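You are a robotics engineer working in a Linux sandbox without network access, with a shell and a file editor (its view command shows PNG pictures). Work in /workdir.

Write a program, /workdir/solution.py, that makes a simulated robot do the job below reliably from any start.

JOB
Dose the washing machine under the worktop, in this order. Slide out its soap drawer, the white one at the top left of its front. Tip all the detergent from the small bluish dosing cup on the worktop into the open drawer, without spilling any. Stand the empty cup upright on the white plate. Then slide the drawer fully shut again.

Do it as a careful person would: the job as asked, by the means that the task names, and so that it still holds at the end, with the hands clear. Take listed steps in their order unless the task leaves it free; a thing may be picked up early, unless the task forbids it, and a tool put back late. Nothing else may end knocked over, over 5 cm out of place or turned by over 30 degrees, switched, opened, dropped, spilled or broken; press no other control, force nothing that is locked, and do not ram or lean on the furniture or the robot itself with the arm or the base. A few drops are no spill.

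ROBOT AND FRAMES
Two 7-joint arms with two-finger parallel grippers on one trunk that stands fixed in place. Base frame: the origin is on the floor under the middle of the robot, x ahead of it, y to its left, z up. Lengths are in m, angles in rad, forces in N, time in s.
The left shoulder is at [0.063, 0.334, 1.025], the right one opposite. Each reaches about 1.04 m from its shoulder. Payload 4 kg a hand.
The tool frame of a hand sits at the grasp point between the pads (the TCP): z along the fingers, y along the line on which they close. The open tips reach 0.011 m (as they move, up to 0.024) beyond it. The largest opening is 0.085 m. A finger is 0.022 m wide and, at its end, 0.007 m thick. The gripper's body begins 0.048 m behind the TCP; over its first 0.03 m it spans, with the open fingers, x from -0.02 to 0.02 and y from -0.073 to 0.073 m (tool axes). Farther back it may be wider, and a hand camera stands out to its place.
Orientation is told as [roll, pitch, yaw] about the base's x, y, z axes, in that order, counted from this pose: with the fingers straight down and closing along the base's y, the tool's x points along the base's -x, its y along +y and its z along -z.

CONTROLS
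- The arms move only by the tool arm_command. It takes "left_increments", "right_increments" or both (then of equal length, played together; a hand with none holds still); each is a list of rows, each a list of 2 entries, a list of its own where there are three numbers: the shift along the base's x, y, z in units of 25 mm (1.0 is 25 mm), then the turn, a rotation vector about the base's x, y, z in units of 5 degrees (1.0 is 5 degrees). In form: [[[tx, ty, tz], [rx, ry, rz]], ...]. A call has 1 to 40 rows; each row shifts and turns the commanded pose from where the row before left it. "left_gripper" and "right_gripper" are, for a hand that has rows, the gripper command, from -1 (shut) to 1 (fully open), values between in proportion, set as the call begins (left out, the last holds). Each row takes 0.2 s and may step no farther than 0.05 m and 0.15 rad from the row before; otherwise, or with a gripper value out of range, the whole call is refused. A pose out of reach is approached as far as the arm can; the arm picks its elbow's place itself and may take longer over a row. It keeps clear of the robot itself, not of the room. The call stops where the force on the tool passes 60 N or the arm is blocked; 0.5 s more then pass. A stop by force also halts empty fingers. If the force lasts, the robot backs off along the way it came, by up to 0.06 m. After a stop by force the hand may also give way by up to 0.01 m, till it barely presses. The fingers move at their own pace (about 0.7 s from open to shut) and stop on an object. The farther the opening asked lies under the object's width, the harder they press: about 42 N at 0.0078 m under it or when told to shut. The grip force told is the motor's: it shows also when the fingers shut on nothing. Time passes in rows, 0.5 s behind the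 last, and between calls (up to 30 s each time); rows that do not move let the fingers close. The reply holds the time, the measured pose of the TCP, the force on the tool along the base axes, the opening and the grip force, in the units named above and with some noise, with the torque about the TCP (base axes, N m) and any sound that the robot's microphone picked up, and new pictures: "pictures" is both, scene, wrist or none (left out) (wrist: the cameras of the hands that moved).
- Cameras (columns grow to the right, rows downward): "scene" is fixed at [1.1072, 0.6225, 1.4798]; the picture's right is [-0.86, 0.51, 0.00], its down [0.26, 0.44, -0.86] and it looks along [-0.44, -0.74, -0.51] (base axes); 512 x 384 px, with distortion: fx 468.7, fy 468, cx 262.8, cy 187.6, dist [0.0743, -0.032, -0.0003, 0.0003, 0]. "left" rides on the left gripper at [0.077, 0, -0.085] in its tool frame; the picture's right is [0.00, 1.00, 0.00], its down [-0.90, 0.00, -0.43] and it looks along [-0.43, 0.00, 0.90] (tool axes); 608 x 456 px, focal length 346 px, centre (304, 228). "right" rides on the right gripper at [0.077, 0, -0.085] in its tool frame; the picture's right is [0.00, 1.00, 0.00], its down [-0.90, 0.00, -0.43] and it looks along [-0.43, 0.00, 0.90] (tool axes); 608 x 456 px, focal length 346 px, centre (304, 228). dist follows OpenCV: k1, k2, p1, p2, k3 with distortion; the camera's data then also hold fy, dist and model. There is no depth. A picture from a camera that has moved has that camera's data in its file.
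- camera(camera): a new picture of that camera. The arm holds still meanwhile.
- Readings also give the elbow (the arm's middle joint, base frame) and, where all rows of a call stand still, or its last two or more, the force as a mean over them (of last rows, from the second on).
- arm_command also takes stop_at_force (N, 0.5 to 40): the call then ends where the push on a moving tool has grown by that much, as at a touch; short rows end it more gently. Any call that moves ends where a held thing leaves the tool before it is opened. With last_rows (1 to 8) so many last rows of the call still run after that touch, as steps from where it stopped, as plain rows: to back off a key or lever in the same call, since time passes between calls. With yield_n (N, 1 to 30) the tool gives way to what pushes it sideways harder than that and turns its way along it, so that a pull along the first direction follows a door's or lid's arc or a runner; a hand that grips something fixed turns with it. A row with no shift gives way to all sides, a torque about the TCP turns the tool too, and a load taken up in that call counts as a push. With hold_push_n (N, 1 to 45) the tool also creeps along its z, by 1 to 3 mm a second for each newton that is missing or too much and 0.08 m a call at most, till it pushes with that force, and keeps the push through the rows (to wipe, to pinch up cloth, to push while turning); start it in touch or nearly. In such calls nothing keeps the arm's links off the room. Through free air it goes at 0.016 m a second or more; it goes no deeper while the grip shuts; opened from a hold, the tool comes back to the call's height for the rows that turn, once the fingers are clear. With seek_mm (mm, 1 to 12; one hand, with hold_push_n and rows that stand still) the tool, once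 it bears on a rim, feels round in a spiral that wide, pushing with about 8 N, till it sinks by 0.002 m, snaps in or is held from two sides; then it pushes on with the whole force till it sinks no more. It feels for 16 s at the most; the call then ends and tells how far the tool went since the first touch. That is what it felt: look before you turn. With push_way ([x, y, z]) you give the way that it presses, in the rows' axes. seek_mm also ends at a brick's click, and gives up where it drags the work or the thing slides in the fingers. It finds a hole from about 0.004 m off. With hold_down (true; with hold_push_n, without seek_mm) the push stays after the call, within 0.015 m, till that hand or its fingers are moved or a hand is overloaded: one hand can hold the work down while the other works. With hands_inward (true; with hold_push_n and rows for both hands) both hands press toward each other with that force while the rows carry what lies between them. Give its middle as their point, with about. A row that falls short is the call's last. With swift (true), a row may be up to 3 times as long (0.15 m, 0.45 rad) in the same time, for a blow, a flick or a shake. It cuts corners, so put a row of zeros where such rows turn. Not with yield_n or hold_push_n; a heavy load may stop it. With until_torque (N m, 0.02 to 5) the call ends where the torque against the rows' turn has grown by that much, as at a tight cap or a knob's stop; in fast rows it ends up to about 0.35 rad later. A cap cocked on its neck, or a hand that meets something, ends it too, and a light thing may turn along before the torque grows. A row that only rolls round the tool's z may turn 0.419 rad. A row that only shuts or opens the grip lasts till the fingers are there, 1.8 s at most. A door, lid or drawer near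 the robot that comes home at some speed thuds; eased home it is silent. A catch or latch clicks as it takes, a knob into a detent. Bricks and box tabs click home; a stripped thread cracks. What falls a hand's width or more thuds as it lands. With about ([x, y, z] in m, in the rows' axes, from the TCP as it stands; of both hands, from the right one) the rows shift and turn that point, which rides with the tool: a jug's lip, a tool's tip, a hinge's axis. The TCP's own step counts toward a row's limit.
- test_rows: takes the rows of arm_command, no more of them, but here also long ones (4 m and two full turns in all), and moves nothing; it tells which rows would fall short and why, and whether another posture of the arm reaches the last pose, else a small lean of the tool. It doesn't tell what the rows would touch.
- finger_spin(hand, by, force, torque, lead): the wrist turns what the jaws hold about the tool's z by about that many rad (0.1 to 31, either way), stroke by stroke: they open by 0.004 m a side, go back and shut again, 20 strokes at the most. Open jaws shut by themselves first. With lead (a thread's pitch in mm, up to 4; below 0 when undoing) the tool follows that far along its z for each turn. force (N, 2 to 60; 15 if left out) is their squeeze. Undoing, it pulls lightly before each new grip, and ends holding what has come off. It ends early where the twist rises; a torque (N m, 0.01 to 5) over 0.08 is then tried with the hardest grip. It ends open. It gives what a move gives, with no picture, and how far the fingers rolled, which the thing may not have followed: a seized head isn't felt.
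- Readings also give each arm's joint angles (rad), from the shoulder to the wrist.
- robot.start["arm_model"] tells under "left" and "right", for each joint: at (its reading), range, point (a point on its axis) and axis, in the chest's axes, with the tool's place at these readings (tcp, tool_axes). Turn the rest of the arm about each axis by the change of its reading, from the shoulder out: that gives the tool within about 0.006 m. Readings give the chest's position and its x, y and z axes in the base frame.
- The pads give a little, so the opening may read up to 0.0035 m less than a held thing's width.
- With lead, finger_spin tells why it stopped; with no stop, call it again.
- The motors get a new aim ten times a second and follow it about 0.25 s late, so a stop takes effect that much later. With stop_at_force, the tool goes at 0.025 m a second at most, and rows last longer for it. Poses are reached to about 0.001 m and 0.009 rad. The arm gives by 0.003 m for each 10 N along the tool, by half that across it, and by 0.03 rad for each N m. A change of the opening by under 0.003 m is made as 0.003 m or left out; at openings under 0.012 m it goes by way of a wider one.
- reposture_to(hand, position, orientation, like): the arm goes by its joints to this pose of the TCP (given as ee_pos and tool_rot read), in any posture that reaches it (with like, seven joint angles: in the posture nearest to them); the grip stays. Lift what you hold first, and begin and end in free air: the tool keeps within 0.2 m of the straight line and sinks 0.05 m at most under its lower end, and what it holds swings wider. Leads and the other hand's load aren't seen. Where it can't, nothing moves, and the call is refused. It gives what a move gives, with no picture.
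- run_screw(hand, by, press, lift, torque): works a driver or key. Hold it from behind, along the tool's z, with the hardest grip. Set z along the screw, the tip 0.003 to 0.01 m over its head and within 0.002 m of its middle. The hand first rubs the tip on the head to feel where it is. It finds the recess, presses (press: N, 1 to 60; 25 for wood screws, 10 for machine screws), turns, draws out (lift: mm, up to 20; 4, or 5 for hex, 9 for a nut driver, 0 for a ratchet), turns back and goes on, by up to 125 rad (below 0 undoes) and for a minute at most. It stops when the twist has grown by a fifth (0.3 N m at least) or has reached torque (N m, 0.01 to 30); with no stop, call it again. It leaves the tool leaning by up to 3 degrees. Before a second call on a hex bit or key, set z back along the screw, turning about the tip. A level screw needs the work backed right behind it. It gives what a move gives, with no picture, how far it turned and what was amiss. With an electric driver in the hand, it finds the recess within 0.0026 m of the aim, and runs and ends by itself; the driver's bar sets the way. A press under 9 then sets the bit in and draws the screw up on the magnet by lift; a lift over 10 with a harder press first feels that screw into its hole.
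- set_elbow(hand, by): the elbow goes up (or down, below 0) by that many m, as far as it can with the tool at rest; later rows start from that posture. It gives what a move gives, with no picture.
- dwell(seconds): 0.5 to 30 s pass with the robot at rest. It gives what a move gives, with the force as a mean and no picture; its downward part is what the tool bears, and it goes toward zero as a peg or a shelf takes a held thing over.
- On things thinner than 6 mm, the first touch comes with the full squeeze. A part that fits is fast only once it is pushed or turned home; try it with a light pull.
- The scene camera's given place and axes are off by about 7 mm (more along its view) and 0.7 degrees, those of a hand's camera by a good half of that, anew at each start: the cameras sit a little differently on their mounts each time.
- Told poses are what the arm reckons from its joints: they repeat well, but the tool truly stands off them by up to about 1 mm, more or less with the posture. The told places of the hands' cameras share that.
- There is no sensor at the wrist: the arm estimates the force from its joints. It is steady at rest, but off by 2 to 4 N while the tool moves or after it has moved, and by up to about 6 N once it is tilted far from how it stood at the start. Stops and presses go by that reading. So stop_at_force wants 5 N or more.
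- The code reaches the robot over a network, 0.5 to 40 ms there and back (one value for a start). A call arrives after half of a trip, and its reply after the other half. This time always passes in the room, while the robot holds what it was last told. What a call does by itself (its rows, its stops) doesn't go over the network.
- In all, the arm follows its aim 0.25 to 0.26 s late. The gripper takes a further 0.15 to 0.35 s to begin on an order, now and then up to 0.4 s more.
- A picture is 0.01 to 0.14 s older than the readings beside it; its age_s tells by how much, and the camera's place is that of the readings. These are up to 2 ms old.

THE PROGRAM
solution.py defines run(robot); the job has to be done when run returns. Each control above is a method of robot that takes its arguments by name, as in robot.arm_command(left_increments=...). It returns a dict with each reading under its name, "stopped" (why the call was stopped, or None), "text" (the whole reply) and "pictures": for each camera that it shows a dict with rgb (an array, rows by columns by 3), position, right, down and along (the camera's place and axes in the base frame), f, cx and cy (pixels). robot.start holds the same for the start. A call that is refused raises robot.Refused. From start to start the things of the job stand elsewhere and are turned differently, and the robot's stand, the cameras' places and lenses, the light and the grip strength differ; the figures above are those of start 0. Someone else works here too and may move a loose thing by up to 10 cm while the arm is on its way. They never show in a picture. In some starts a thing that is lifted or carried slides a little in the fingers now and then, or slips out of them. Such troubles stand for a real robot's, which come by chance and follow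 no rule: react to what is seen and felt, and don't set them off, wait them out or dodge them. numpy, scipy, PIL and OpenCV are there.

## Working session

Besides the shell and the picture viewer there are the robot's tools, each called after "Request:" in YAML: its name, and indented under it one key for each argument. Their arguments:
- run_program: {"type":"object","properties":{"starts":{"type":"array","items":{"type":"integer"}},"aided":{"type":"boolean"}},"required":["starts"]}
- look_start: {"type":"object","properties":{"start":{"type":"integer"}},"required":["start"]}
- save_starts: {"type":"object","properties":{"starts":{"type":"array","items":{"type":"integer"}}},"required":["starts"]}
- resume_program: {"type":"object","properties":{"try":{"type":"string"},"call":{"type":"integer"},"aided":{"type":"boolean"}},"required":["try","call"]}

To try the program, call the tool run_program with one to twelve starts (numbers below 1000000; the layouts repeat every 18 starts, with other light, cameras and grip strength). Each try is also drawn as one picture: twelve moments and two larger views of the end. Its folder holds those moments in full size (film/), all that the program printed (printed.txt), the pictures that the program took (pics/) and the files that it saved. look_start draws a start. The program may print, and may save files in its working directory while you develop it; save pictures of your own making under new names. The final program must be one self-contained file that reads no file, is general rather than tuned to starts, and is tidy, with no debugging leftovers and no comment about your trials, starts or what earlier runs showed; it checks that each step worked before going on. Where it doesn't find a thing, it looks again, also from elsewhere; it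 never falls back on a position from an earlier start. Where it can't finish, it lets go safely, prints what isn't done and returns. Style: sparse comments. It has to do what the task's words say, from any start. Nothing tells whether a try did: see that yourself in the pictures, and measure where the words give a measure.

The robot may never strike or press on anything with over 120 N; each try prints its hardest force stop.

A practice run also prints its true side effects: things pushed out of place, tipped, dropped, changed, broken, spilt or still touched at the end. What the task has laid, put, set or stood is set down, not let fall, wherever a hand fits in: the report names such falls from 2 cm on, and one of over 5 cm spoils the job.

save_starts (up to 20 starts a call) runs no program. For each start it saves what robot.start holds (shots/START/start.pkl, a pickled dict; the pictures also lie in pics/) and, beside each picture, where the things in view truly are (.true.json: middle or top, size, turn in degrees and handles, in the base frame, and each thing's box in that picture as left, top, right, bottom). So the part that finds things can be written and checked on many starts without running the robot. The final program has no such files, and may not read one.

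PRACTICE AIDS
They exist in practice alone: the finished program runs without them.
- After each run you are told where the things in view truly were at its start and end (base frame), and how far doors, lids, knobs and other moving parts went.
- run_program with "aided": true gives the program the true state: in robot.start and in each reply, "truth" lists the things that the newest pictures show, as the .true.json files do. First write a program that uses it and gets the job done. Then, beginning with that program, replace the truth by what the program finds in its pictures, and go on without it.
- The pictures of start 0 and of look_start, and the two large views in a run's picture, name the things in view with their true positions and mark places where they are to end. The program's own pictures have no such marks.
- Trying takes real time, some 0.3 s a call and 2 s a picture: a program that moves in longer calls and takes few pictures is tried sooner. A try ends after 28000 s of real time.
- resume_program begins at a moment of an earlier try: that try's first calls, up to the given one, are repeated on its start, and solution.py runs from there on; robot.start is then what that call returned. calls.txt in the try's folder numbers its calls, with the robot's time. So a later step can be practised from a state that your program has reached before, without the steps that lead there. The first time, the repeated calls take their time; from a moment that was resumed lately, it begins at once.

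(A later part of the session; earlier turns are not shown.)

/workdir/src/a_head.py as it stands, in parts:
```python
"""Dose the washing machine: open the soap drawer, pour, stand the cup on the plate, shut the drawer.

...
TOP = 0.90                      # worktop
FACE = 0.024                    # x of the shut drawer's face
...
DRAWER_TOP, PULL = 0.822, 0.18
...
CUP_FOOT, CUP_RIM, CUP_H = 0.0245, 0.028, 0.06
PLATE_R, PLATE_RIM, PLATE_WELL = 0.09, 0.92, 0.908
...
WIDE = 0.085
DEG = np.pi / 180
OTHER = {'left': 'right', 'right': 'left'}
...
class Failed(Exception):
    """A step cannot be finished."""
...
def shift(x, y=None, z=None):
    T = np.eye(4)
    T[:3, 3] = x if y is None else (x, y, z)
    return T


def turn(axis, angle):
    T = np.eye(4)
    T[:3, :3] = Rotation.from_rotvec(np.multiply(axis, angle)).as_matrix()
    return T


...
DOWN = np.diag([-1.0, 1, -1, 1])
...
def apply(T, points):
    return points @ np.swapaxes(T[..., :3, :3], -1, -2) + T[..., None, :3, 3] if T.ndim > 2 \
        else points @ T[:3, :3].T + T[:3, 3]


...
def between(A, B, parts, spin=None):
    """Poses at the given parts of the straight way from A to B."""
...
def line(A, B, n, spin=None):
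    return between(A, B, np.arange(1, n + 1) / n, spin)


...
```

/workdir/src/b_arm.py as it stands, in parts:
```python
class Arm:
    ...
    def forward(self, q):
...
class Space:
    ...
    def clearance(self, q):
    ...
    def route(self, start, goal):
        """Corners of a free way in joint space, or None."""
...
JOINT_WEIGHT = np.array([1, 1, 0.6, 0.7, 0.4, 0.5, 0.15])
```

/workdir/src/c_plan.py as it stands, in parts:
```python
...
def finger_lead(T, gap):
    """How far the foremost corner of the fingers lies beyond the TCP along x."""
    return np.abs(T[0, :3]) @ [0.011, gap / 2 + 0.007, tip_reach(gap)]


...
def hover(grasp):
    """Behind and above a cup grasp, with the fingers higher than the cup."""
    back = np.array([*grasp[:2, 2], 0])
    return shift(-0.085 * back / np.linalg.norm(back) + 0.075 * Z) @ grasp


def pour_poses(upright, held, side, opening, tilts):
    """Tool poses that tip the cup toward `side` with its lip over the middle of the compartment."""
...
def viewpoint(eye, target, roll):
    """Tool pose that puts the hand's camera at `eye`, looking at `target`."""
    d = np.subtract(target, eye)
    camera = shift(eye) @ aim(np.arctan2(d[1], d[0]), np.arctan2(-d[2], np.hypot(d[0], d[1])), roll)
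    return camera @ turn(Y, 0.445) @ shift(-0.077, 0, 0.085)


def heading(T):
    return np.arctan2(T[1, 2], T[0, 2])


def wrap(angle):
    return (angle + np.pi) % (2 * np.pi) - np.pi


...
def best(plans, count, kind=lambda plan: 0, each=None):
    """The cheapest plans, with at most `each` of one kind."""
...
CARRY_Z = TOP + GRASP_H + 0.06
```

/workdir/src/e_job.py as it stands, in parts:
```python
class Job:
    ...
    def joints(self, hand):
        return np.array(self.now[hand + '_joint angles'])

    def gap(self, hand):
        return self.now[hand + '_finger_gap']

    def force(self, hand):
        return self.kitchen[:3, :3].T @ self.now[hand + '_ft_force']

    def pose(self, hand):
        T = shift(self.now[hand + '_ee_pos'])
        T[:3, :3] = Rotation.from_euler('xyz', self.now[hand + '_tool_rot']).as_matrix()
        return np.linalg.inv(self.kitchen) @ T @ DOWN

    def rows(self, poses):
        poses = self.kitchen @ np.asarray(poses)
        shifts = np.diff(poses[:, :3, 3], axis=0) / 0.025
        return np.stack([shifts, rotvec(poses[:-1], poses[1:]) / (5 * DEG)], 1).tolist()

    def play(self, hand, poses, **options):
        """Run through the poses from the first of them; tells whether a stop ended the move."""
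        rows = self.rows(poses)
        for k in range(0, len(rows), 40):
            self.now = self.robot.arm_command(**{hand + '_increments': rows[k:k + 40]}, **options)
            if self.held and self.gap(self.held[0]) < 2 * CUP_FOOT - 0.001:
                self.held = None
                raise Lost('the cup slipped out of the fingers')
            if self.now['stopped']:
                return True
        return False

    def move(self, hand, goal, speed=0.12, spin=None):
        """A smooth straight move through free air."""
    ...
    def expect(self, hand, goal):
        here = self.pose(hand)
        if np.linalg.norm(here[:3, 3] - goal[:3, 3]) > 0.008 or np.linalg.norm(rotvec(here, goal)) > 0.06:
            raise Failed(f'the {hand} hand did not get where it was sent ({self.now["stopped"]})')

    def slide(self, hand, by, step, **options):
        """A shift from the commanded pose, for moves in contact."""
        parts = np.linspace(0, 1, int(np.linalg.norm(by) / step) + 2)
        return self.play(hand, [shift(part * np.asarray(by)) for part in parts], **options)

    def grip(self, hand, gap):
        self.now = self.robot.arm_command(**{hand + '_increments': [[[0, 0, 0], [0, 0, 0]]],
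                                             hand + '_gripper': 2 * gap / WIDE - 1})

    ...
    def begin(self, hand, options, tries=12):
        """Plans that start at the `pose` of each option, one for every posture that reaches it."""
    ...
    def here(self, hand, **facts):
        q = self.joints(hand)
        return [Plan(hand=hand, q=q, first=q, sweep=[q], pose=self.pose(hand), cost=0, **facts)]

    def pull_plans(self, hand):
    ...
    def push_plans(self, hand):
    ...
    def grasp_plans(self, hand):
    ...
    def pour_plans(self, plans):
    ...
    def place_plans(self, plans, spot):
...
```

```bash
cd /workdir; cat > src/f_steps.py <<'E'

    # Getting about.

    def travel(self, hand, goal, pose=None):
        """Go to a posture by the joints; False if no free way is found."""
        arm = self.arms[hand]
        corners = self.space(hand, transit=True, gap=self.gap(hand)).route(self.joints(hand), goal)
        if corners is None:
            return False
        for corner in corners:
            start = self.joints(hand)
            pieces = int((np.abs(corner - start) * [1, 1, 1, 1, 1, 1, 0.4]).max() / 0.7) + 1
            for q in np.linspace(start, corner, pieces + 1)[1:]:
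                last = pose is not None and np.allclose(q, goal)
                T = (self.kitchen @ pose if last else arm.forward(q[None])[0][0]) @ DOWN
                try:
                    self.now = self.robot.reposture_to(
                        hand=hand, position=T[:3, 3].tolist(), like=q.tolist(),
                        orientation=Rotation.from_matrix(T[:3, :3]).as_euler('xyz').tolist())
                except self.robot.Refused:
                    return False
                if self.now['stopped']:
                    raise Failed(f'the {hand} arm was stopped on its way: {self.now["stopped"]}')
                if np.abs(self.joints(hand) - q).max() > 0.6:
                    return False
        return True

    def make_room(self, plan):
        """Swing the idle arm away from where the plan takes the other."""
        hand = OTHER[plan.hand]
        arm, space, now = self.arms[hand], self.space(hand, transit=True), self.joints(hand)
        busy, busy_radii, _ = self.space(plan.hand).balls(np.array(plan.sweep))
        rests = np.array([now] + [[swing, lean, 0, 1.6, 0, 1.5 - lean, np.clip(now[6], -2.5, 2.5)]
                                  for swing in np.arange(-2.6, 2.7, 0.2) for lean in (0, -0.25)])
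        balls, radii, _ = space.balls(rests)
        apart = np.linalg.norm(balls[:, :, None, None] - busy, axis=-1) - radii[:, None, None] - busy_radii
        cost = (12 * np.maximum(0.25 - apart.min((1, 2, 3)), 0) + 0.3 * np.abs(rests - now) @ JOINT_WEIGHT
                + 0.4 * (np.arange(len(rests)) > 0))
        cost[1:][space.clearance(rests[1:]) < 0.035] = np.inf
        for k in np.argsort(cost)[:6]:
            if k == 0 or (np.isfinite(cost[k]) and self.travel(hand, rests[k])):
                return

    def enter(self, plans, what):
        """Bring a hand to the start of the best plan that it can get to."""
        for plan in best(plans, 8, lambda p: id(p.first), 1):
            self.make_room(plan)
            if abs(self.gap(plan.hand) - getattr(plan, 'gap', WIDE)) > 0.004:
                self.grip(plan.hand, getattr(plan, 'gap', WIDE))
            if self.travel(plan.hand, plan.first, plan.entry):
                return plan
        raise Failed(f'found no way to {what}')

    def look_at(self, target, eyes, hands, toward=None):
        """Aim a hand's camera at the target from one of the given places; gives the hand."""
        options = [dict(pose=viewpoint(eye, target, roll * DEG), cost=0.1 * k)
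                   for k, eye in enumerate(eyes) for roll in range(0, 360, 30)]
        plans = [plan for hand in hands for plan in self.begin(hand, options, 8)
                 if self.space(hand, transit=True).clearance(plan.q[None])[0] > 0.0]
        for plan in plans:
            plan.cost += 0.2 * np.abs(plan.q - self.joints(plan.hand)) @ JOINT_WEIGHT
            if toward is not None:
                plan.cost += 0.2 * np.abs(plan.q - toward) @ JOINT_WEIGHT
        return self.enter(plans, 'a place to look from').hand

    # The job.

    def open_drawer(self):
        plans = best([p for hand in self.arms for p in self.pull_plans(hand)], 1)
        if not plans:
            raise Failed('the drawer is out of reach')
        self.make_room(plans[0])
        self.refine_kitchen(self.look_at((FACE, -0.05, 0.77), DRAWER_VIEWS, [plans[0].hand], plans[0].first))
        tried = []
        for _ in range(3):
            plan = self.enter([p for hand in self.arms for p in self.pull_plans(hand)
                               if p.bite not in tried], 'the drawer')
            tried.append(plan.bite)
            if self.pull(plan):
                return
            self.shut_drawer()
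        raise Failed('the handle does not stay in the fingers')

    def pull(self, plan):
        hand = plan.hand
        self.refine_kitchen(hand)
        self.grip(hand, plan.bite + 0.018)
        self.move(hand, shift(-0.035 * X) @ plan.grasp)
        self.move(hand, shift(-0.011 * X) @ plan.grasp, 0.06)
        if not self.slide(hand, 0.026 * X, 0.0012, stop_at_force=7):
            raise Failed('felt no drawer front where it was seen')
        touch = self.pose(hand)
        error = touch[0, 3] + finger_lead(touch, self.gap(hand)) - FACE
        self.note('touch', error)
        if abs(error) > 0.012:
            self.slide(hand, -0.05 * X, 0.01)
            return False
        self.kitchen = self.kitchen @ shift(error * X)
        self.play(hand, line(self.pose(hand), plan.grasp, 2, None) if False else [self.pose(hand), plan.grasp])
        self.grip(hand, 0)
        start = self.pose(hand)[0, 3]
        gripping = lambda: plan.bite - 0.012 < self.gap(hand) < plan.bite + 0.01
        for length in [0.02, 0.05, 0.055, 0.055]:
            if not gripping() or self.slide(hand, -length * X, 0.008):
                break
            self.opening = start - self.pose(hand)[0, 3]
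        done = gripping() and self.opening > PULL - 0.01
        self.grip(hand, plan.bite + 0.02)
        self.slide(hand, -0.032 * X, 0.01)
        self.move(hand, shift(0.1 * Z) @ self.pose(hand))
        return done

    def cup_plans(self, hands, full):
        plans = []
        for hand in hands:
            grasps = self.grasp_plans(hand)
            plans += self.place_plans(self.pour_plans(grasps) if full else grasps, self.plate)
        return plans

    def pick_cup(self, full):
        for _ in range(5):
            plan = self.enter(self.cup_plans(self.arms, full), 'the cup')
            hand, planned = plan.hand, self.cup
            if not self.see_cup(hand) or np.linalg.norm(self.cup - planned) > 0.03:
                continue
            near = lambda: between(hover(grasp()), grasp(), [0.45])[0]
            grasp = lambda: shift(self.cup - planned) @ plan.grasp
            self.move(hand, near())
            seen = self.cup
            if not self.see_cup(hand) or np.linalg.norm(self.cup - seen) > 0.012:
                self.move(hand, plan.entry)
                continue
            self.move(hand, grasp(), 0.07)
            self.grip(hand, CUP_SQUEEZE)
            if 2 * CUP_FOOT < self.gap(hand) < 2 * CUP_RIM + 0.004:
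                self.held = hand, plan.held
                self.move(hand, shift((CARRY_Z - grasp()[2, 3]) * Z) @ grasp(), 0.06)
                return
            self.grip(hand, WIDE)
            self.move(hand, plan.entry)
        raise Failed('could not take hold of the cup')

    def pour(self):
        hand, held = self.held
        pours = self.pour_plans(self.here(hand, held=held))
        plans = self.place_plans(pours, self.plate) or pours
        if not plans:
            raise Failed('cannot bring the cup over the drawer')
        plan = plans[0]
        self.move(hand, plan.over_bay, 0.09, wrap(heading(plan.over_bay) - heading(self.pose(hand))) * Z)
        tilts = np.r_[0, 1, 3:24:3, 24:96:1.5, 96:121:3] * DEG
        path = pour_poses(plan.over_bay, held, plan.toward, self.opening, tilts)
        self.move(hand, path[0], 0.07)
        self.note('test', self.robot.test_rows(**{hand + '_increments': self.rows(path[::3])})['text'])
        for k in range(0, len(path) - 1, 10):
            self.play(hand, path[k:k + 11]); self.snap(hand)
        self.expect(hand, path[-1])
        for k in range(3):
            self.now = self.robot.dwell(seconds=1.5); self.snap(hand)
        self.play(hand, np.r_[path[::-3], path[:1]])
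        self.move(hand, plan.over_bay)
        self.snap(hand)

    def place_cup(self):
        hand, held = self.held
        self.see_plate(hand)
        plans = self.place_plans(self.here(hand, held=held), self.plate)
        if not plans:
            raise Failed('cannot reach the plate')
        over = plans[0].over_spot
        self.move(hand, over, 0.12, wrap(heading(over) - heading(self.pose(hand))) * Z)
        self.see_plate(hand)
        self.move(hand, shift((self.plate[2] + 0.014 - (over @ held)[2, 3]) * Z) @ over, 0.08)
        if not self.slide(hand, -0.026 * Z, 0.001, stop_at_force=6):
            raise Failed('felt no plate under the cup')
        self.cup = (self.pose(hand) @ held)[:3, 3]
        self.note('down', self.cup)
        self.held = None
        self.grip(hand, WIDE)
        self.move(hand, hover(self.pose(hand)), 0.08)
        self.snap(hand)

    def shut_drawer(self):
        plan = self.enter([p for hand in self.arms for p in self.push_plans(hand)], 'the drawer front')
        hand = plan.hand
        self.snap(hand)
        self.move(hand, shift(-0.08 * Z) @ plan.entry)
        self.move(hand, shift(-0.012 * X) @ plan.home, 0.05)
        stopped = self.slide(hand, 0.024 * X, 0.001, stop_at_force=10)
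        short = plan.home[0, 3] - self.pose(hand)[0, 3]
        self.note('short', short)
        self.slide(hand, -0.06 * X, 0.012)
        self.snap(hand)
        if not stopped or short > 0.004:
            raise Failed('the drawer does not go home')
        self.opening = 0.0

    def do(self):
        self.survey()
        self.open_drawer()
        self.todo.pop(0)
        self.pick_cup(True)
        self.pour()
        self.todo.pop(0)
        self.place_cup()
        self.todo.pop(0)
        self.shut_drawer()
        self.todo.pop(0)


DRAWER_VIEWS = [(-0.26, y, z) for z in (0.95, 1.03) for y in (-0.05, 0.05, -0.15)] + [(-0.2, -0.05, 1.05), (-0.2, -0.2, 1.0), (-0.2, 0.1, 1.0)]
CUP_SQUEEZE = 0.046


def run(robot):
    job = Job(robot)
    try:
        job.do()
    except (Failed, robot.Refused) as trouble:
        print(f'Stopped: {trouble}. Not done: {", ".join(job.todo)}.')
E
cat > dev/log_shim.py <<'E'


# ---- practice logging ----
import pickle as _pk
class _Log:
    def __init__(s, r): s.r = r; s.start = r.start; s.Refused = r.Refused; s.n = 0; s.rec = []; s.now = r.start; s.job = None
    def __getattr__(s, name):
        def call(**a):
            s.n += 1
            try: d = getattr(s.r, name)(**a)
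            except s.r.Refused as e:
                print(s.n, name, 'REFUSED', e); raise
            if 't' in d and name != 'test_rows':
                s.now = d
                h = a.get('hand') or ('left' if 'left_increments' in a else 'right' if 'right_increments' in a else None) or s.h
                s.h = h
                extra = [l for l in d['text'].split('\n') if not l.startswith(('t:', 'left_', 'right_', 'chest')) and 'joints allow' not in l]
                j = s.job; j.now = d; P = j.pose(h) if j.kitchen is not None else np.eye(4)
                print(s.n, name[:5], h[0], 't', d['t'], 'p', P[:3, 3].round(4), 'F', j.force(h).round(1), 'gap', d[h + '_finger_gap'], d[h + '_gripper_force'], 'q', np.round(d[h + '_joint angles'], 2),
                      ('like', np.abs(np.array(a['like']) - d[h + '_joint angles']).max().round(2)) if 'like' in a else '', *extra)
            for c, p in (d.get('pictures') or {}).items():
                import sys as _s
                fr = _s._getframe(1); tags = []
                while fr: tags.append(fr.f_code.co_name); fr = fr.f_back
                p = dict(p); p['rgb'] = cv2.imencode('.png', p['rgb'])[1]
                j = s.job
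                s.rec.append(dict(n=s.n, cam=c, pic=p, truth=d.get('truth'), now={k: v for k, v in s.now.items() if k not in ('pictures', 'truth')}, tags=tags, kitchen=j.kitchen, opening=j.opening, held=j.held, cup=j.cup, plate=j.plate))
            return d
        return call
_run = run
_Job = Job
class Job(_Job):
    def __init__(s, robot): super().__init__(robot); robot.job = s
    def note(s, *a): print('  #', *a)
def run(robot):
    np.set_printoptions(suppress=True, linewidth=200, legacy='1.25')
    L = _Log(robot)
    try: _run(L)
    finally: _pk.dump(L.rec, open('rec.pkl', 'wb'))
E
cat > dev/truth_shim.py <<'E'


_J2 = Job
class Job(_J2):
    def tr(s, d, name):
        return next((t for t in d['truth'] if name == t['name'].split()[-1]), None)
    def survey(s):
        t = s.tr(s.robot.start, 'drawer'); a = -np.array(t['axis']); th = np.round(np.arctan2(a[1], a[0]) / (np.pi / 4)) * np.pi / 4
        s.kitchen = shift(*t['handles'][0][:2], 0) @ turn(Z, th); s.upd(s.robot.start)
    def upd(s, d):
        f = lambda t, z: np.r_[apply(np.linalg.inv(s.kitchen), np.array(t['centre']))[:2], z]
        t = s.tr(d, 'cup')
        if t and not s.held: s.cup = f(t, TOP if t['foot_top_z'][0] < 0.904 else PLATE_WELL)
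        if t: print('  cup', f(t, t['centre'][2]).round(4), {k: v for k, v in t.items() if k not in ('name', 'centre', 'size', 'box', 'yaw')})
        t = s.tr(d, 'plate')
        if t: s.plate = f(t, PLATE_WELL)
    def snap(s, hand): s.upd(s.robot.camera(camera=hand))
    def refine_kitchen(s, hand): s.robot.camera(camera=hand)
    def see_cup(s, hand): s.snap(hand); s.upd(s.robot.camera(camera='scene')); return True
    def see_plate(s, hand): s.snap(hand); s.upd(s.robot.camera(camera='scene')); return True
E
cat src/a_head.py src/b_arm.py src/c_plan.py src/e_job.py src/f_steps.py dev/log_shim.py dev/truth_shim.py > solution.py
```

```text
(no output)
```

Request:
run_program:
  starts: [11]
  aided: true

```text
start 11: the program ran to its end; ended at 122 s after 64 calls; force stops 0; side effects: dosing cup tipped; dosing cup is still touched; picture: runs/007_start11/film.png
truly, at the start (base frame, m): washing machine soap drawer middle [0.758, -0.117, 0.77], slid to 0.0 (shut 0.0, open 0.2); detergent dosing cup middle [0.609, -0.242, 0.93], turned 33.0 degrees; white side plate middle [0.913, -0.208, 0.91], turned -4.0 degrees; dishwasher start key middle [0.635, 0.278, 0.75], slid to -0.0 (shut 0.0, open 0.003)
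truly, at the end (base frame, m): washing machine soap drawer middle [0.631, 0.01, 0.77], slid to 0.1804 (shut 0.0, open 0.2); detergent dosing cup middle [0.648, 0.02, 0.899], turned -161.0 degrees; washing machine soap drawer inside top [0.678, 0.025, 0.741], turned -135.0 degrees; white side plate middle [0.913, -0.208, 0.91], turned -4.0 degrees; washing machine program dial middle [0.568, -0.178, 0.776], turned to -0.0 degrees (shut 0.0, open 315.0)
truly, parts that move: washing machine soap drawer slides from 0 (shut) to 200 (open) mm: 0 at the start, 0 to 180.4 on the way, 180.4 at the end; dishwasher start key slides from 0 (shut) to 3 (open) mm: -0 at the start, -0 to -0 on the way, -0 at the end; washing machine program dial turns from 0 (shut) to 315 (open) degrees: -0 at the start, -0 to -0 on the way, -0 at the end; washing machine power button slides from 0 (shut) to 2 (open) mm: -0 at the start, -0 to -0 on the way, -0 at the end; washing machine start button slides from 0 (shut) to 2 (open) mm: -0 at the start, -0 to -0 on the way, -0 at the end; dishwasher programme key slides from 0 (shut) to 3 (open) mm: -0 at the start, -0 to -0 on the way, -0 at the end; washing machine door turns from 0 (shut) to 130 (open) degrees: 0 at the start, 0 to 0 on the way, 0 at the end
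5.7 p [-0.0703  0.0396  0.9936] F [ 0.4  2.4 -0.8] gap 0.0524 23.2 q [ 0.05  0.63 -0.47  2.03 -0.04 -0.64  0.31] 
42 arm_c l t 99.2 p [-0.0747 -0.0009  0.8767] F [0.1 5.6 1.6] gap 0.0524 22.6 q [ 0.2   0.91 -0.4   2.11 -0.07 -1.02  0.36] 
  # test every row is in reach
44 arm_c l t 101.7 p [-0.0757 -0.0088  0.8845] F [0.2 4.9 0.3] gap 0.0524 23.1 q [-0.08  0.88 -0.65  2.03  0.07 -0.62  0.07] 
  cup [-0.0717 -0.0113  0.879 ] {'tilt': 25, 'foot_top_z': [0.838, 0.92]}
46 arm_c l t 104.3 p [-0.0763 -0.0097  0.8854] F [-0.7  4.2  0.2] gap 0.0524 22.6 q [-0.25  0.96 -0.83  1.96  0.16 -0.4  -0.07] 
  cup [-0.0724 -0.0134  0.88  ] {'tilt': 40, 'foot_top_z': [0.836, 0.924]}
48 arm_c l t 106.8 p [-0.0761 -0.008   0.8832] F [-0.1  3.8  1.3] gap 0.0524 22.9 q [-0.39  1.11 -1.    1.87  0.19 -0.19 -0.16] 
  cup [-0.0724 -0.0134  0.879 ] {'tilt': 55, 'foot_top_z': [0.835, 0.923]}
50 arm_c l t 109.4 p [-0.0756 -0.0037  0.8796] F [0.4 3.7 0.7] gap 0.0524 23.1 q [-0.48  1.27 -1.14  1.76  0.18  0.02 -0.2 ] 
  cup [-0.0717 -0.0099  0.877 ] {'tilt': 70, 'foot_top_z': [0.836, 0.917]}
52 arm_c l t 112.0 p [-0.0748  0.0023  0.8866] F [-0.7  4.   0.8] gap 0.0524 22.9 q [-0.54  1.4  -1.24  1.66  0.11  0.22 -0.24] 
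  cup [-0.0717 -0.0042  0.885 ] {'tilt': 85, 'foot_top_z': [0.85, 0.919]}
54 arm_c l t 114.5 p [-0.0737  0.0132  0.8939] F [0.5 4.5 0.4] gap 0.0524 22.5 q [-0.56  1.54 -1.31  1.51 -0.01  0.44 -0.3 ] 
  cup [-0.071   0.0064  0.894 ] {'tilt': 105, 'foot_top_z': [0.855, 0.933]}
56 arm_c l t 116.1 p [-0.0726  0.0223  0.8967] F [0.2 6.6 2. ] gap 0.0524 22.7 q [-0.57  1.65 -1.35  1.42 -0.11  0.57 -0.37] 
  cup [-0.0695  0.0163  0.899 ] {'tilt': 120, 'foot_top_z': [0.856, 0.942]}
58 dwell l t 118.1 p [-0.0726  0.0221  0.8966] F [0.1 6.5 2. ] gap 0.0524 23.1 q [-0.57  1.65 -1.35  1.42 -0.11  0.57 -0.37] 
  cup [-0.0695  0.0148  0.899 ] {'tilt': 120, 'foot_top_z': [0.856, 0.942]}
60 dwell l t 120.2 p [-0.0726  0.0221  0.8966] F [0.1 6.5 2. ] gap 0.0524 22.7 q [-0.57  1.65 -1.35  1.42 -0.11  0.57 -0.37] 
  cup [-0.0695  0.0148  0.899 ] {'tilt': 120, 'foot_top_z': [0.856, 0.942]}
62 dwell l t 122.3 p [-0.0726  0.0221  0.8966] F [0.1 6.5 2.1] gap 0.0524 22.8 q [-0.57  1.65 -1.35  1.42 -0.11  0.57 -0.37] 
  cup [-0.0695  0.0148  0.899 ] {'tilt': 120, 'foot_top_z': [0.856, 0.942]}
64 arm_command REFUSED row 1 steps farther than a row can; nothing moved
Stopped: row 1 steps farther than a row can; nothing moved. Not done: pour the detergent, stand the cup on the plate, shut the drawer.
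```

```bash
cd /workdir && ls -la . src dev runs view | head -100 && cat src/a_head.py src/b_arm.py
```

```text
.:
total 76
drwxr-xr-x  9 agent agent  4096 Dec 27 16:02 .
drwxr-xr-x 22 root  root   4096 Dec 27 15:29 ..
drwxr-xr-x  2 agent agent  4096 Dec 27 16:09 dev
drwxr-xr-x  2 agent agent  4096 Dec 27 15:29 pics
drwxr-xr-x  8 agent agent  4096 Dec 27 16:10 runs
drwxr-xr-x 20 agent agent  4096 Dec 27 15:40 shots
-rw-r--r--  1 agent agent 40022 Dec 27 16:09 solution.py
drwxr-xr-x  2 agent agent  4096 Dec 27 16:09 src
drwxr-xr-x  3 agent agent  4096 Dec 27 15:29 start0
drwxr-xr-x  2 agent agent  4096 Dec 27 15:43 view

dev:
total 52
drwxr-xr-x 2 agent agent 4096 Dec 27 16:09 .
drwxr-xr-x 9 agent agent 4096 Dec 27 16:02 ..
-rw-r--r-- 1 agent agent  540 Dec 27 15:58 e1.py
-rw-r--r-- 1 agent agent 1369 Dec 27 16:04 feas.py
-rw-r--r-- 1 agent agent 2493 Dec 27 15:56 geo.py
-rw-r--r-- 1 agent agent 3761 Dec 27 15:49 kin0.py
-rw-r--r-- 1 agent agent 2068 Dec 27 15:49 lib0.py
-rw-r--r-- 1 agent agent 2107 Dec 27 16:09 log_shim.py
-rw-r--r-- 1 agent agent  707 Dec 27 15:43 mont.py
-rw-r--r-- 1 agent agent  618 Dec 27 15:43 summ.py
-rw-r--r-- 1 agent agent  591 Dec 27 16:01 t.py
-rw-r--r-- 1 agent agent 1124 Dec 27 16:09 truth_shim.py
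-rw-r--r-- 1 agent agent  691 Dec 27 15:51 zoom.py

runs:
total 32
drwxr-xr-x 8 agent agent 4096 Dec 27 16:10 .
drwxr-xr-x 9 agent agent 4096 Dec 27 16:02 ..
drwxr-xr-x 4 agent agent 4096 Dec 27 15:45 002_start12
drwxr-xr-x 4 agent agent 4096 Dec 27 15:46 003_start12
drwxr-xr-x 4 agent agent 4096 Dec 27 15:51 004_start11
drwxr-xr-x 4 agent agent 4096 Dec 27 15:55 005_start11
drwxr-xr-x 4 agent agent 4096 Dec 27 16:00 006_start17
drwxr-xr-x 4 agent agent 4096 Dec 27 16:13 007_start11

src:
total 52
drwxr-xr-x 2 agent agent  4096 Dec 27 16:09 .
drwxr-xr-x 9 agent agent  4096 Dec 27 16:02 ..
-rw-r--r-- 1 agent agent  4553 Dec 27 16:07 a_head.py
-rw-r--r-- 1 agent agent  7853 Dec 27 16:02 b_arm.py
-rw-r--r-- 1 agent agent  3044 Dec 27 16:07 c_plan.py
-rw-r--r-- 1 agent agent 11243 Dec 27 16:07 e_job.py
-rw-r--r-- 1 agent agent 10098 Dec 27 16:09 f_steps.py

view:
total 2196
drwxr-xr-x 2 agent agent    4096 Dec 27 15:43 .
drwxr-xr-x 9 agent agent    4096 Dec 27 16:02 ..
-rw-r--r-- 1 agent agent 1438832 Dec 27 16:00 a.png
-rw-r--r-- 1 agent agent  796413 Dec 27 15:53 b.png
"""Dose the washing machine: open the soap drawer, pour, stand the cup on the plate, shut the drawer.

Kitchen frame: origin on the floor under the shut drawer's handle, x into the machine, y to its
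left, z up. Only the shapes of things are given here; their places come from the pictures.
"""
import itertools

import cv2
import numpy as np
from scipy.optimize import least_squares
from scipy.spatial.transform import Rotation

TOP = 0.90                      # worktop
FACE = 0.024                    # x of the shut drawer's face
HANDLE_Z, HANDLE_THICK = 0.7535, 0.023
DRAWER_TOP, PULL = 0.822, 0.18
BAY_Y, BAY_FRONT = 0.04, 0.046  # main wash compartment
CUP_FOOT, CUP_RIM, CUP_H = 0.0245, 0.028, 0.06
PLATE_R, PLATE_RIM, PLATE_WELL = 0.09, 0.92, 0.908
GRASP_H = 0.034
WIDE = 0.085
DEG = np.pi / 180
OTHER = {'left': 'right', 'right': 'left'}

# Boxes as x0, x1, y0, y1, z0, z1.
ROOM = np.array([
    [-0.002, 0.7, -3, 3, 0.858, TOP],        # worktop
    [0.021, 0.7, -3, 3, 0, TOP],             # fronts
    [-0.005, 0.1, -0.5, -0.14, 0.72, 0.82],  # dial and keys
    [-0.055, 0.1, -0.34, -0.05, 0, 0.67],    # porthole
    [-0.055, 0.1, -0.44, 0.05, 0, 0.61],
    [-0.13, 0.1, -0.48, -0.36, 0, 0.58],     # its handle
    [-0.305, 0.1, 0.113, 0.72, 0, 0.775],    # dishwasher door
    [0.0, 0.7, -3, -0.49, 0, 2.5],           # oven tower
    [-0.05, 0.7, -3, -0.53, 0, 2.5],         # its handles
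    [-0.05, 0.7, 1.13, 3, 0, 2.5],           # tall cupboard
    [0.22, 0.7, -3, 3, 1.44, 2.5],           # wall cabinets
    [0.40, 0.7, 0.22, 1.2, 0, 1.5],          # plants and tap
    [0.57, 0.7, -3, 3, 0, 2.5],              # wall
])
TRUNK = np.array([[-0.10, 0.175, -0.47, 0.47, 0, 0.745], [-0.09, -0.02, -0.035, 0.035, 0, 2.0]])

# Balls (x, y, z, radius) that cover a hand behind its fingers, in the tool frame.
HAND = np.array([
    [0, 0, -0.072, 0.026], [0, 0.052, -0.08, 0.018], [0, -0.052, -0.08, 0.018],
    [-0.035, 0, -0.1, 0.023], [0.084, 0, -0.102, 0.024], [0, 0, -0.115, 0.04], [0, 0, -0.15, 0.04],
    [0.06, 0.028, -0.157, 0.026], [0.06, -0.028, -0.157, 0.026],
    [0, 0, -0.19, 0.045], [0, 0, -0.23, 0.048], [0, 0, -0.27, 0.058], [0, 0, -0.31, 0.068],
])


class Failed(Exception):
    """A step cannot be finished."""


class Lost(Failed):
    """The cup has left the fingers."""


def shift(x, y=None, z=None):
    T = np.eye(4)
    T[:3, 3] = x if y is None else (x, y, z)
    return T


def turn(axis, angle):
    T = np.eye(4)
    T[:3, :3] = Rotation.from_rotvec(np.multiply(axis, angle)).as_matrix()
    return T


X, Y, Z = np.eye(3)
DOWN = np.diag([-1.0, 1, -1, 1])


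def aim(yaw, pitch, roll=0.0):
    """Fingers toward yaw and pitch below level; with no roll the camera is on top."""
    return turn(Z, yaw) @ turn(Y, pitch + np.pi / 2) @ turn(Z, np.pi + roll)


def apply(T, points):
    return points @ np.swapaxes(T[..., :3, :3], -1, -2) + T[..., None, :3, 3] if T.ndim > 2 \
        else points @ T[:3, :3].T + T[:3, 3]


def rotvec(A, B):
    """The turn from pose A to pose B, in the outer axes."""
    R = B[..., :3, :3] @ np.swapaxes(A[..., :3, :3], -1, -2)
    return Rotation.from_matrix(R.reshape(-1, 3, 3)).as_rotvec().reshape(R.shape[:-1])


def between(A, B, parts, spin=None):
    """Poses at the given parts of the straight way from A to B."""
    parts = np.asarray(parts)[:, None]
    spin = rotvec(A, B) if spin is None else spin
    T = np.tile(np.eye(4), (len(parts), 1, 1))
    T[:, :3, :3] = Rotation.from_rotvec(parts * spin).as_matrix() @ A[:3, :3]
    T[:, :3, 3] = A[:3, 3] + parts * (B[:3, 3] - A[:3, 3])
    return T


def line(A, B, n, spin=None):
    return between(A, B, np.arange(1, n + 1) / n, spin)


def box_distance(points, boxes):
    d = np.maximum(boxes[:, 0::2] - points[..., None, :], points[..., None, :] - boxes[:, 1::2])
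    d = np.maximum(d, 0)
    return np.sqrt(np.einsum('...i,...i->...', d, d).min(-1))


def rod_distance(points, a, b):
    d, ab = points - a, b - a
    t = np.clip((d * ab).sum(-1) / (ab * ab).sum(-1), 0, 1)
    return np.linalg.norm(d - t[..., None] * ab, axis=-1)


def tip_reach(gap):
    """How far the finger tips stand beyond the TCP."""
    return 0.024 - 0.013 * (gap / WIDE) ** 2.2


def hand_balls(gap):
    """The hand's balls; the first four are the pads."""
    y = gap / 2
    fingers = [[0, s * y0, z, r] for y0, z, r in [
        (y + 0.004, tip_reach(gap) - 0.01, 0.012), (y + 0.005, -0.012, 0.013),
        (y + 0.013, -0.038, 0.02), (0.046 + 0.12 * gap, -0.06, 0.018)] for s in (1, -1)]
    return np.vstack([fingers, HAND])


class Arm:
    """Kinematic model of one arm. All methods work on batches of postures."""

    def __init__(self, start, name):
        model = start['arm_model'][name]
        axes, origin = np.array(start['chest axes']).T, np.array(start['chest position'])
        self.name = name
        self.at = np.array(model['at'])
        self.low, self.high = np.array(model['range']).T
        self.points = np.array(model['point']) @ axes.T + origin
        self.axes = np.array(model['axis']) @ axes.T
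        self.axes /= np.linalg.norm(self.axes, axis=1)[:, None]
        self.skew = np.array([np.cross(np.eye(3), a) for a in self.axes])
        self.tcp = axes @ model['tcp'] + origin
        self.tool = Rotation.from_matrix(axes @ np.array(model['tool_axes']).T).as_matrix()
        self.shoulder = np.array([*self.points[0, :2], self.points[1, 2]])

    def forward(self, q):
        n, d = len(q), (q - self.at)[:, :, None, None]
        turns = np.eye(3) + np.sin(d) * self.skew + (1 - np.cos(d)) * (self.skew @ self.skew)
        R, t = np.tile(np.eye(3), (n, 1, 1)), np.zeros((n, 3))
        points, axes = np.empty((n, 7, 3)), np.empty((n, 7, 3))
        for j in range(7):
            points[:, j], axes[:, j] = R @ self.points[j] + t, R @ self.axes[j]
            R = R @ turns[:, j]
            t = points[:, j] - R @ self.points[j]
        T = np.tile(np.eye(4), (n, 1, 1))
        T[:, :3, :3], T[:, :3, 3] = R @ self.tool, R @ self.tcp + t
        return T, points, axes

    def step(self, q, goal, ease=0.0):
        """One least-norm step toward the goal, as the robot's controller takes it."""
        T, points, axes = self.forward(q)
        miss = np.hstack([goal[:, :3, 3] - T[:, :3, 3], 0.3 * rotvec(T, goal)])
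        Jt = np.concatenate([np.cross(axes, T[:, None, :3, 3] - points), 0.3 * axes], 2)
        J = Jt.transpose(0, 2, 1)
        away = ease * (np.clip(q, self.low + 0.35, self.high - 0.35) - q)[..., None]
        dq = (away + Jt @ np.linalg.solve(J @ Jt + 1e-4 * np.eye(6), miss[..., None] - J @ away))[..., 0]
        dq *= (0.5 / np.maximum(np.abs(dq).max(1), 0.5))[:, None]
        return np.clip(q + dq, self.low, self.high), np.linalg.norm(miss, axis=1)

    def postures(self, goals, near, tries):
        """Different postures that reach the goals: (index of the goal, posture)."""
        wrists = apply(goals, np.array([[0, 0, -0.31]]))[:, 0] - self.shoulder
        span = np.linalg.norm(wrists, axis=1)
        index = np.repeat(np.flatnonzero((span > 0.25) & (span < 0.73)), tries)
        if not len(index):
            return index, np.empty((0, 7))
        rng = np.random.default_rng(0)
        q = rng.uniform([-0.9, -0.3, -1.5, 0.8, -2.6, -1.6, -2.6], [0.9, 1.4, 1.5, 2.0, 2.6, 1.6, 2.6],
                        (len(index), 7))
        q[:, 0] += np.sign(self.axes[0, 2]) * np.arctan2(wrists[index, 1], wrists[index, 0])
        q[::tries] = near
        for k in range(24):
            q, miss = self.step(q, goals[index], 0.5 * (k < 21))
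        keep = np.flatnonzero(miss < 1e-3)
        _, first = np.unique(np.c_[index[keep], np.round(q[keep] / 0.4)], axis=0, return_index=True)
        return index[keep[first]], q[keep[first]]

    def slack(self, q):
        return np.minimum(q - self.low, self.high - q).min(1)


class Space:
    """What one arm has to keep clear of."""

    def __init__(self, arm, kitchen, boxes, rods, gap=WIDE, pads=True, held=None):
        self.arm, self.into_kitchen, self.boxes, self.rods = arm, np.linalg.inv(kitchen), boxes, rods
        self.hand = hand_balls(gap)[0 if pads else 4:]
        if held is not None:
            self.hand = np.vstack([self.hand, [*held[:3, 3] + held[:3, 2] * CUP_H / 2, 0.03]])

    def balls(self, q):
        T, joints, _ = self.arm.forward(q)
        w = np.linspace(0, 1, 6)[:5, None]
        fore = joints[:, 3, None] * (1 - w) + joints[:, 5, None] * w
        upper = joints[:, 1, None] * (0.8 - 0.8 * w) + joints[:, 3, None] * (0.2 + 0.8 * w)
        radii = np.r_[self.hand[:, 3], 0.09, 0.075, 0.07, 0.07, 0.07, np.full(5, 0.075)]
        return np.concatenate([apply(T, self.hand[:, :3]), fore, upper], 1), radii, joints

    def clearance(self, q):
        balls, radii, joints = self.balls(q)
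        n = len(self.hand)
        d = np.minimum(box_distance(apply(self.into_kitchen, balls), self.boxes),
                       box_distance(balls, TRUNK) - 0.015)
        for a, b, r in self.rods:
            d = np.minimum(d, rod_distance(balls, a, b) - r)
        shoulder = self.arm.shoulder
        d[:, :-5] = np.minimum(d[:, :-5], rod_distance(balls[:, :-5], shoulder - 0.3 * Z, shoulder) - 0.07)
        d[:, :n] = np.minimum(d[:, :n], rod_distance(balls[:, :n], shoulder, joints[:, 3, None]) - 0.07)
        return (d - radii).min(1)

    def strain(self, q):
        """Zero for an easy posture, growing near limits and obstacles, infinite if unusable."""
        slack, room = self.arm.slack(q), self.clearance(q)
        cost = (np.maximum(0.4 - slack, 0) / 0.15) ** 2 + (np.maximum(0.015 - room, 0) / 0.012) ** 2
        return np.where((slack < 0.1) | (room < 0.003), np.inf, cost)

    def trace(self, q, paths):
        """Follow one path of poses from each posture; gives the last postures and the worst strain."""
        q, worst = q.copy(), np.zeros(len(q))
        for k in range(paths.shape[1]):
            live = np.flatnonzero(np.isfinite(worst))
            if not len(live):
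                break
            new = q[live]
            for _ in range(3):
                new, miss = self.arm.step(new, paths[live, k], 0.1)
            swing = np.abs(new - q[live]).max(1)
            cost = self.strain(new) + (np.maximum(swing - 0.3, 0) / 0.15) ** 2
            worst[live] = np.where(miss < 0.002, np.maximum(worst[live], cost), np.inf)
            q[live] = new
        return q, worst

    def route(self, start, goal):
        """Corners of a free way in joint space, or None."""
        ends = np.array([start, goal])
        room = self.clearance(ends)

        def free(a, b):
            q = np.linspace(a, b, int(np.abs(b - a).max() / 0.05) + 2)
            away = np.abs(q[:, None] - ends)[..., :6].max(2)
            need = np.minimum((room - 0.004 + 0.04 * away).min(1), 0.03)
            return (self.clearance(q) > need).all()

        if free(start, goal):
            return [goal]
        rng = np.random.default_rng(0)
        trees = [[(start, None)], [(goal, None)]]

        def grow(tree, target):
            i = int(np.argmin([np.abs(q - target) @ JOINT_WEIGHT for q, _ in tree]))
            for _ in range(8):
                q = tree[i][0]
                part = 0.5 / max(np.abs(target - q).max(), 0.5)
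                if not free(q, q + part * (target - q)):
                    return i, False
                tree.append((q + part * (target - q), i))
                i = len(tree) - 1
                if part == 1:
                    return i, True
            return i, False

        def branch(tree, i):
            return [] if i is None else branch(tree, tree[i][1]) + [tree[i][0]]

        for k in range(300):
            target = start + rng.random() * (goal - start) + rng.normal(0, 0.35 + k / 300, 7)
            target = np.clip(target, self.arm.low + 0.3, self.arm.high - 0.3)
            i, _ = grow(trees[k % 2], target)
            j, met = grow(trees[1 - k % 2], trees[k % 2][i][0])
            if met:
                i, j = (j, i) if k % 2 else (i, j)
                way, corners, i = branch(trees[0], i) + branch(trees[1], j)[::-1], [], 0
                while i < len(way) - 1:
                    i = next(j for j in range(len(way) - 1, i, -1) if j == i + 1 or free(way[i], way[j]))
                    corners.append(way[i])
                return corners
        return None


JOINT_WEIGHT = np.array([1, 1, 0.6, 0.7, 0.4, 0.5, 0.15])
```

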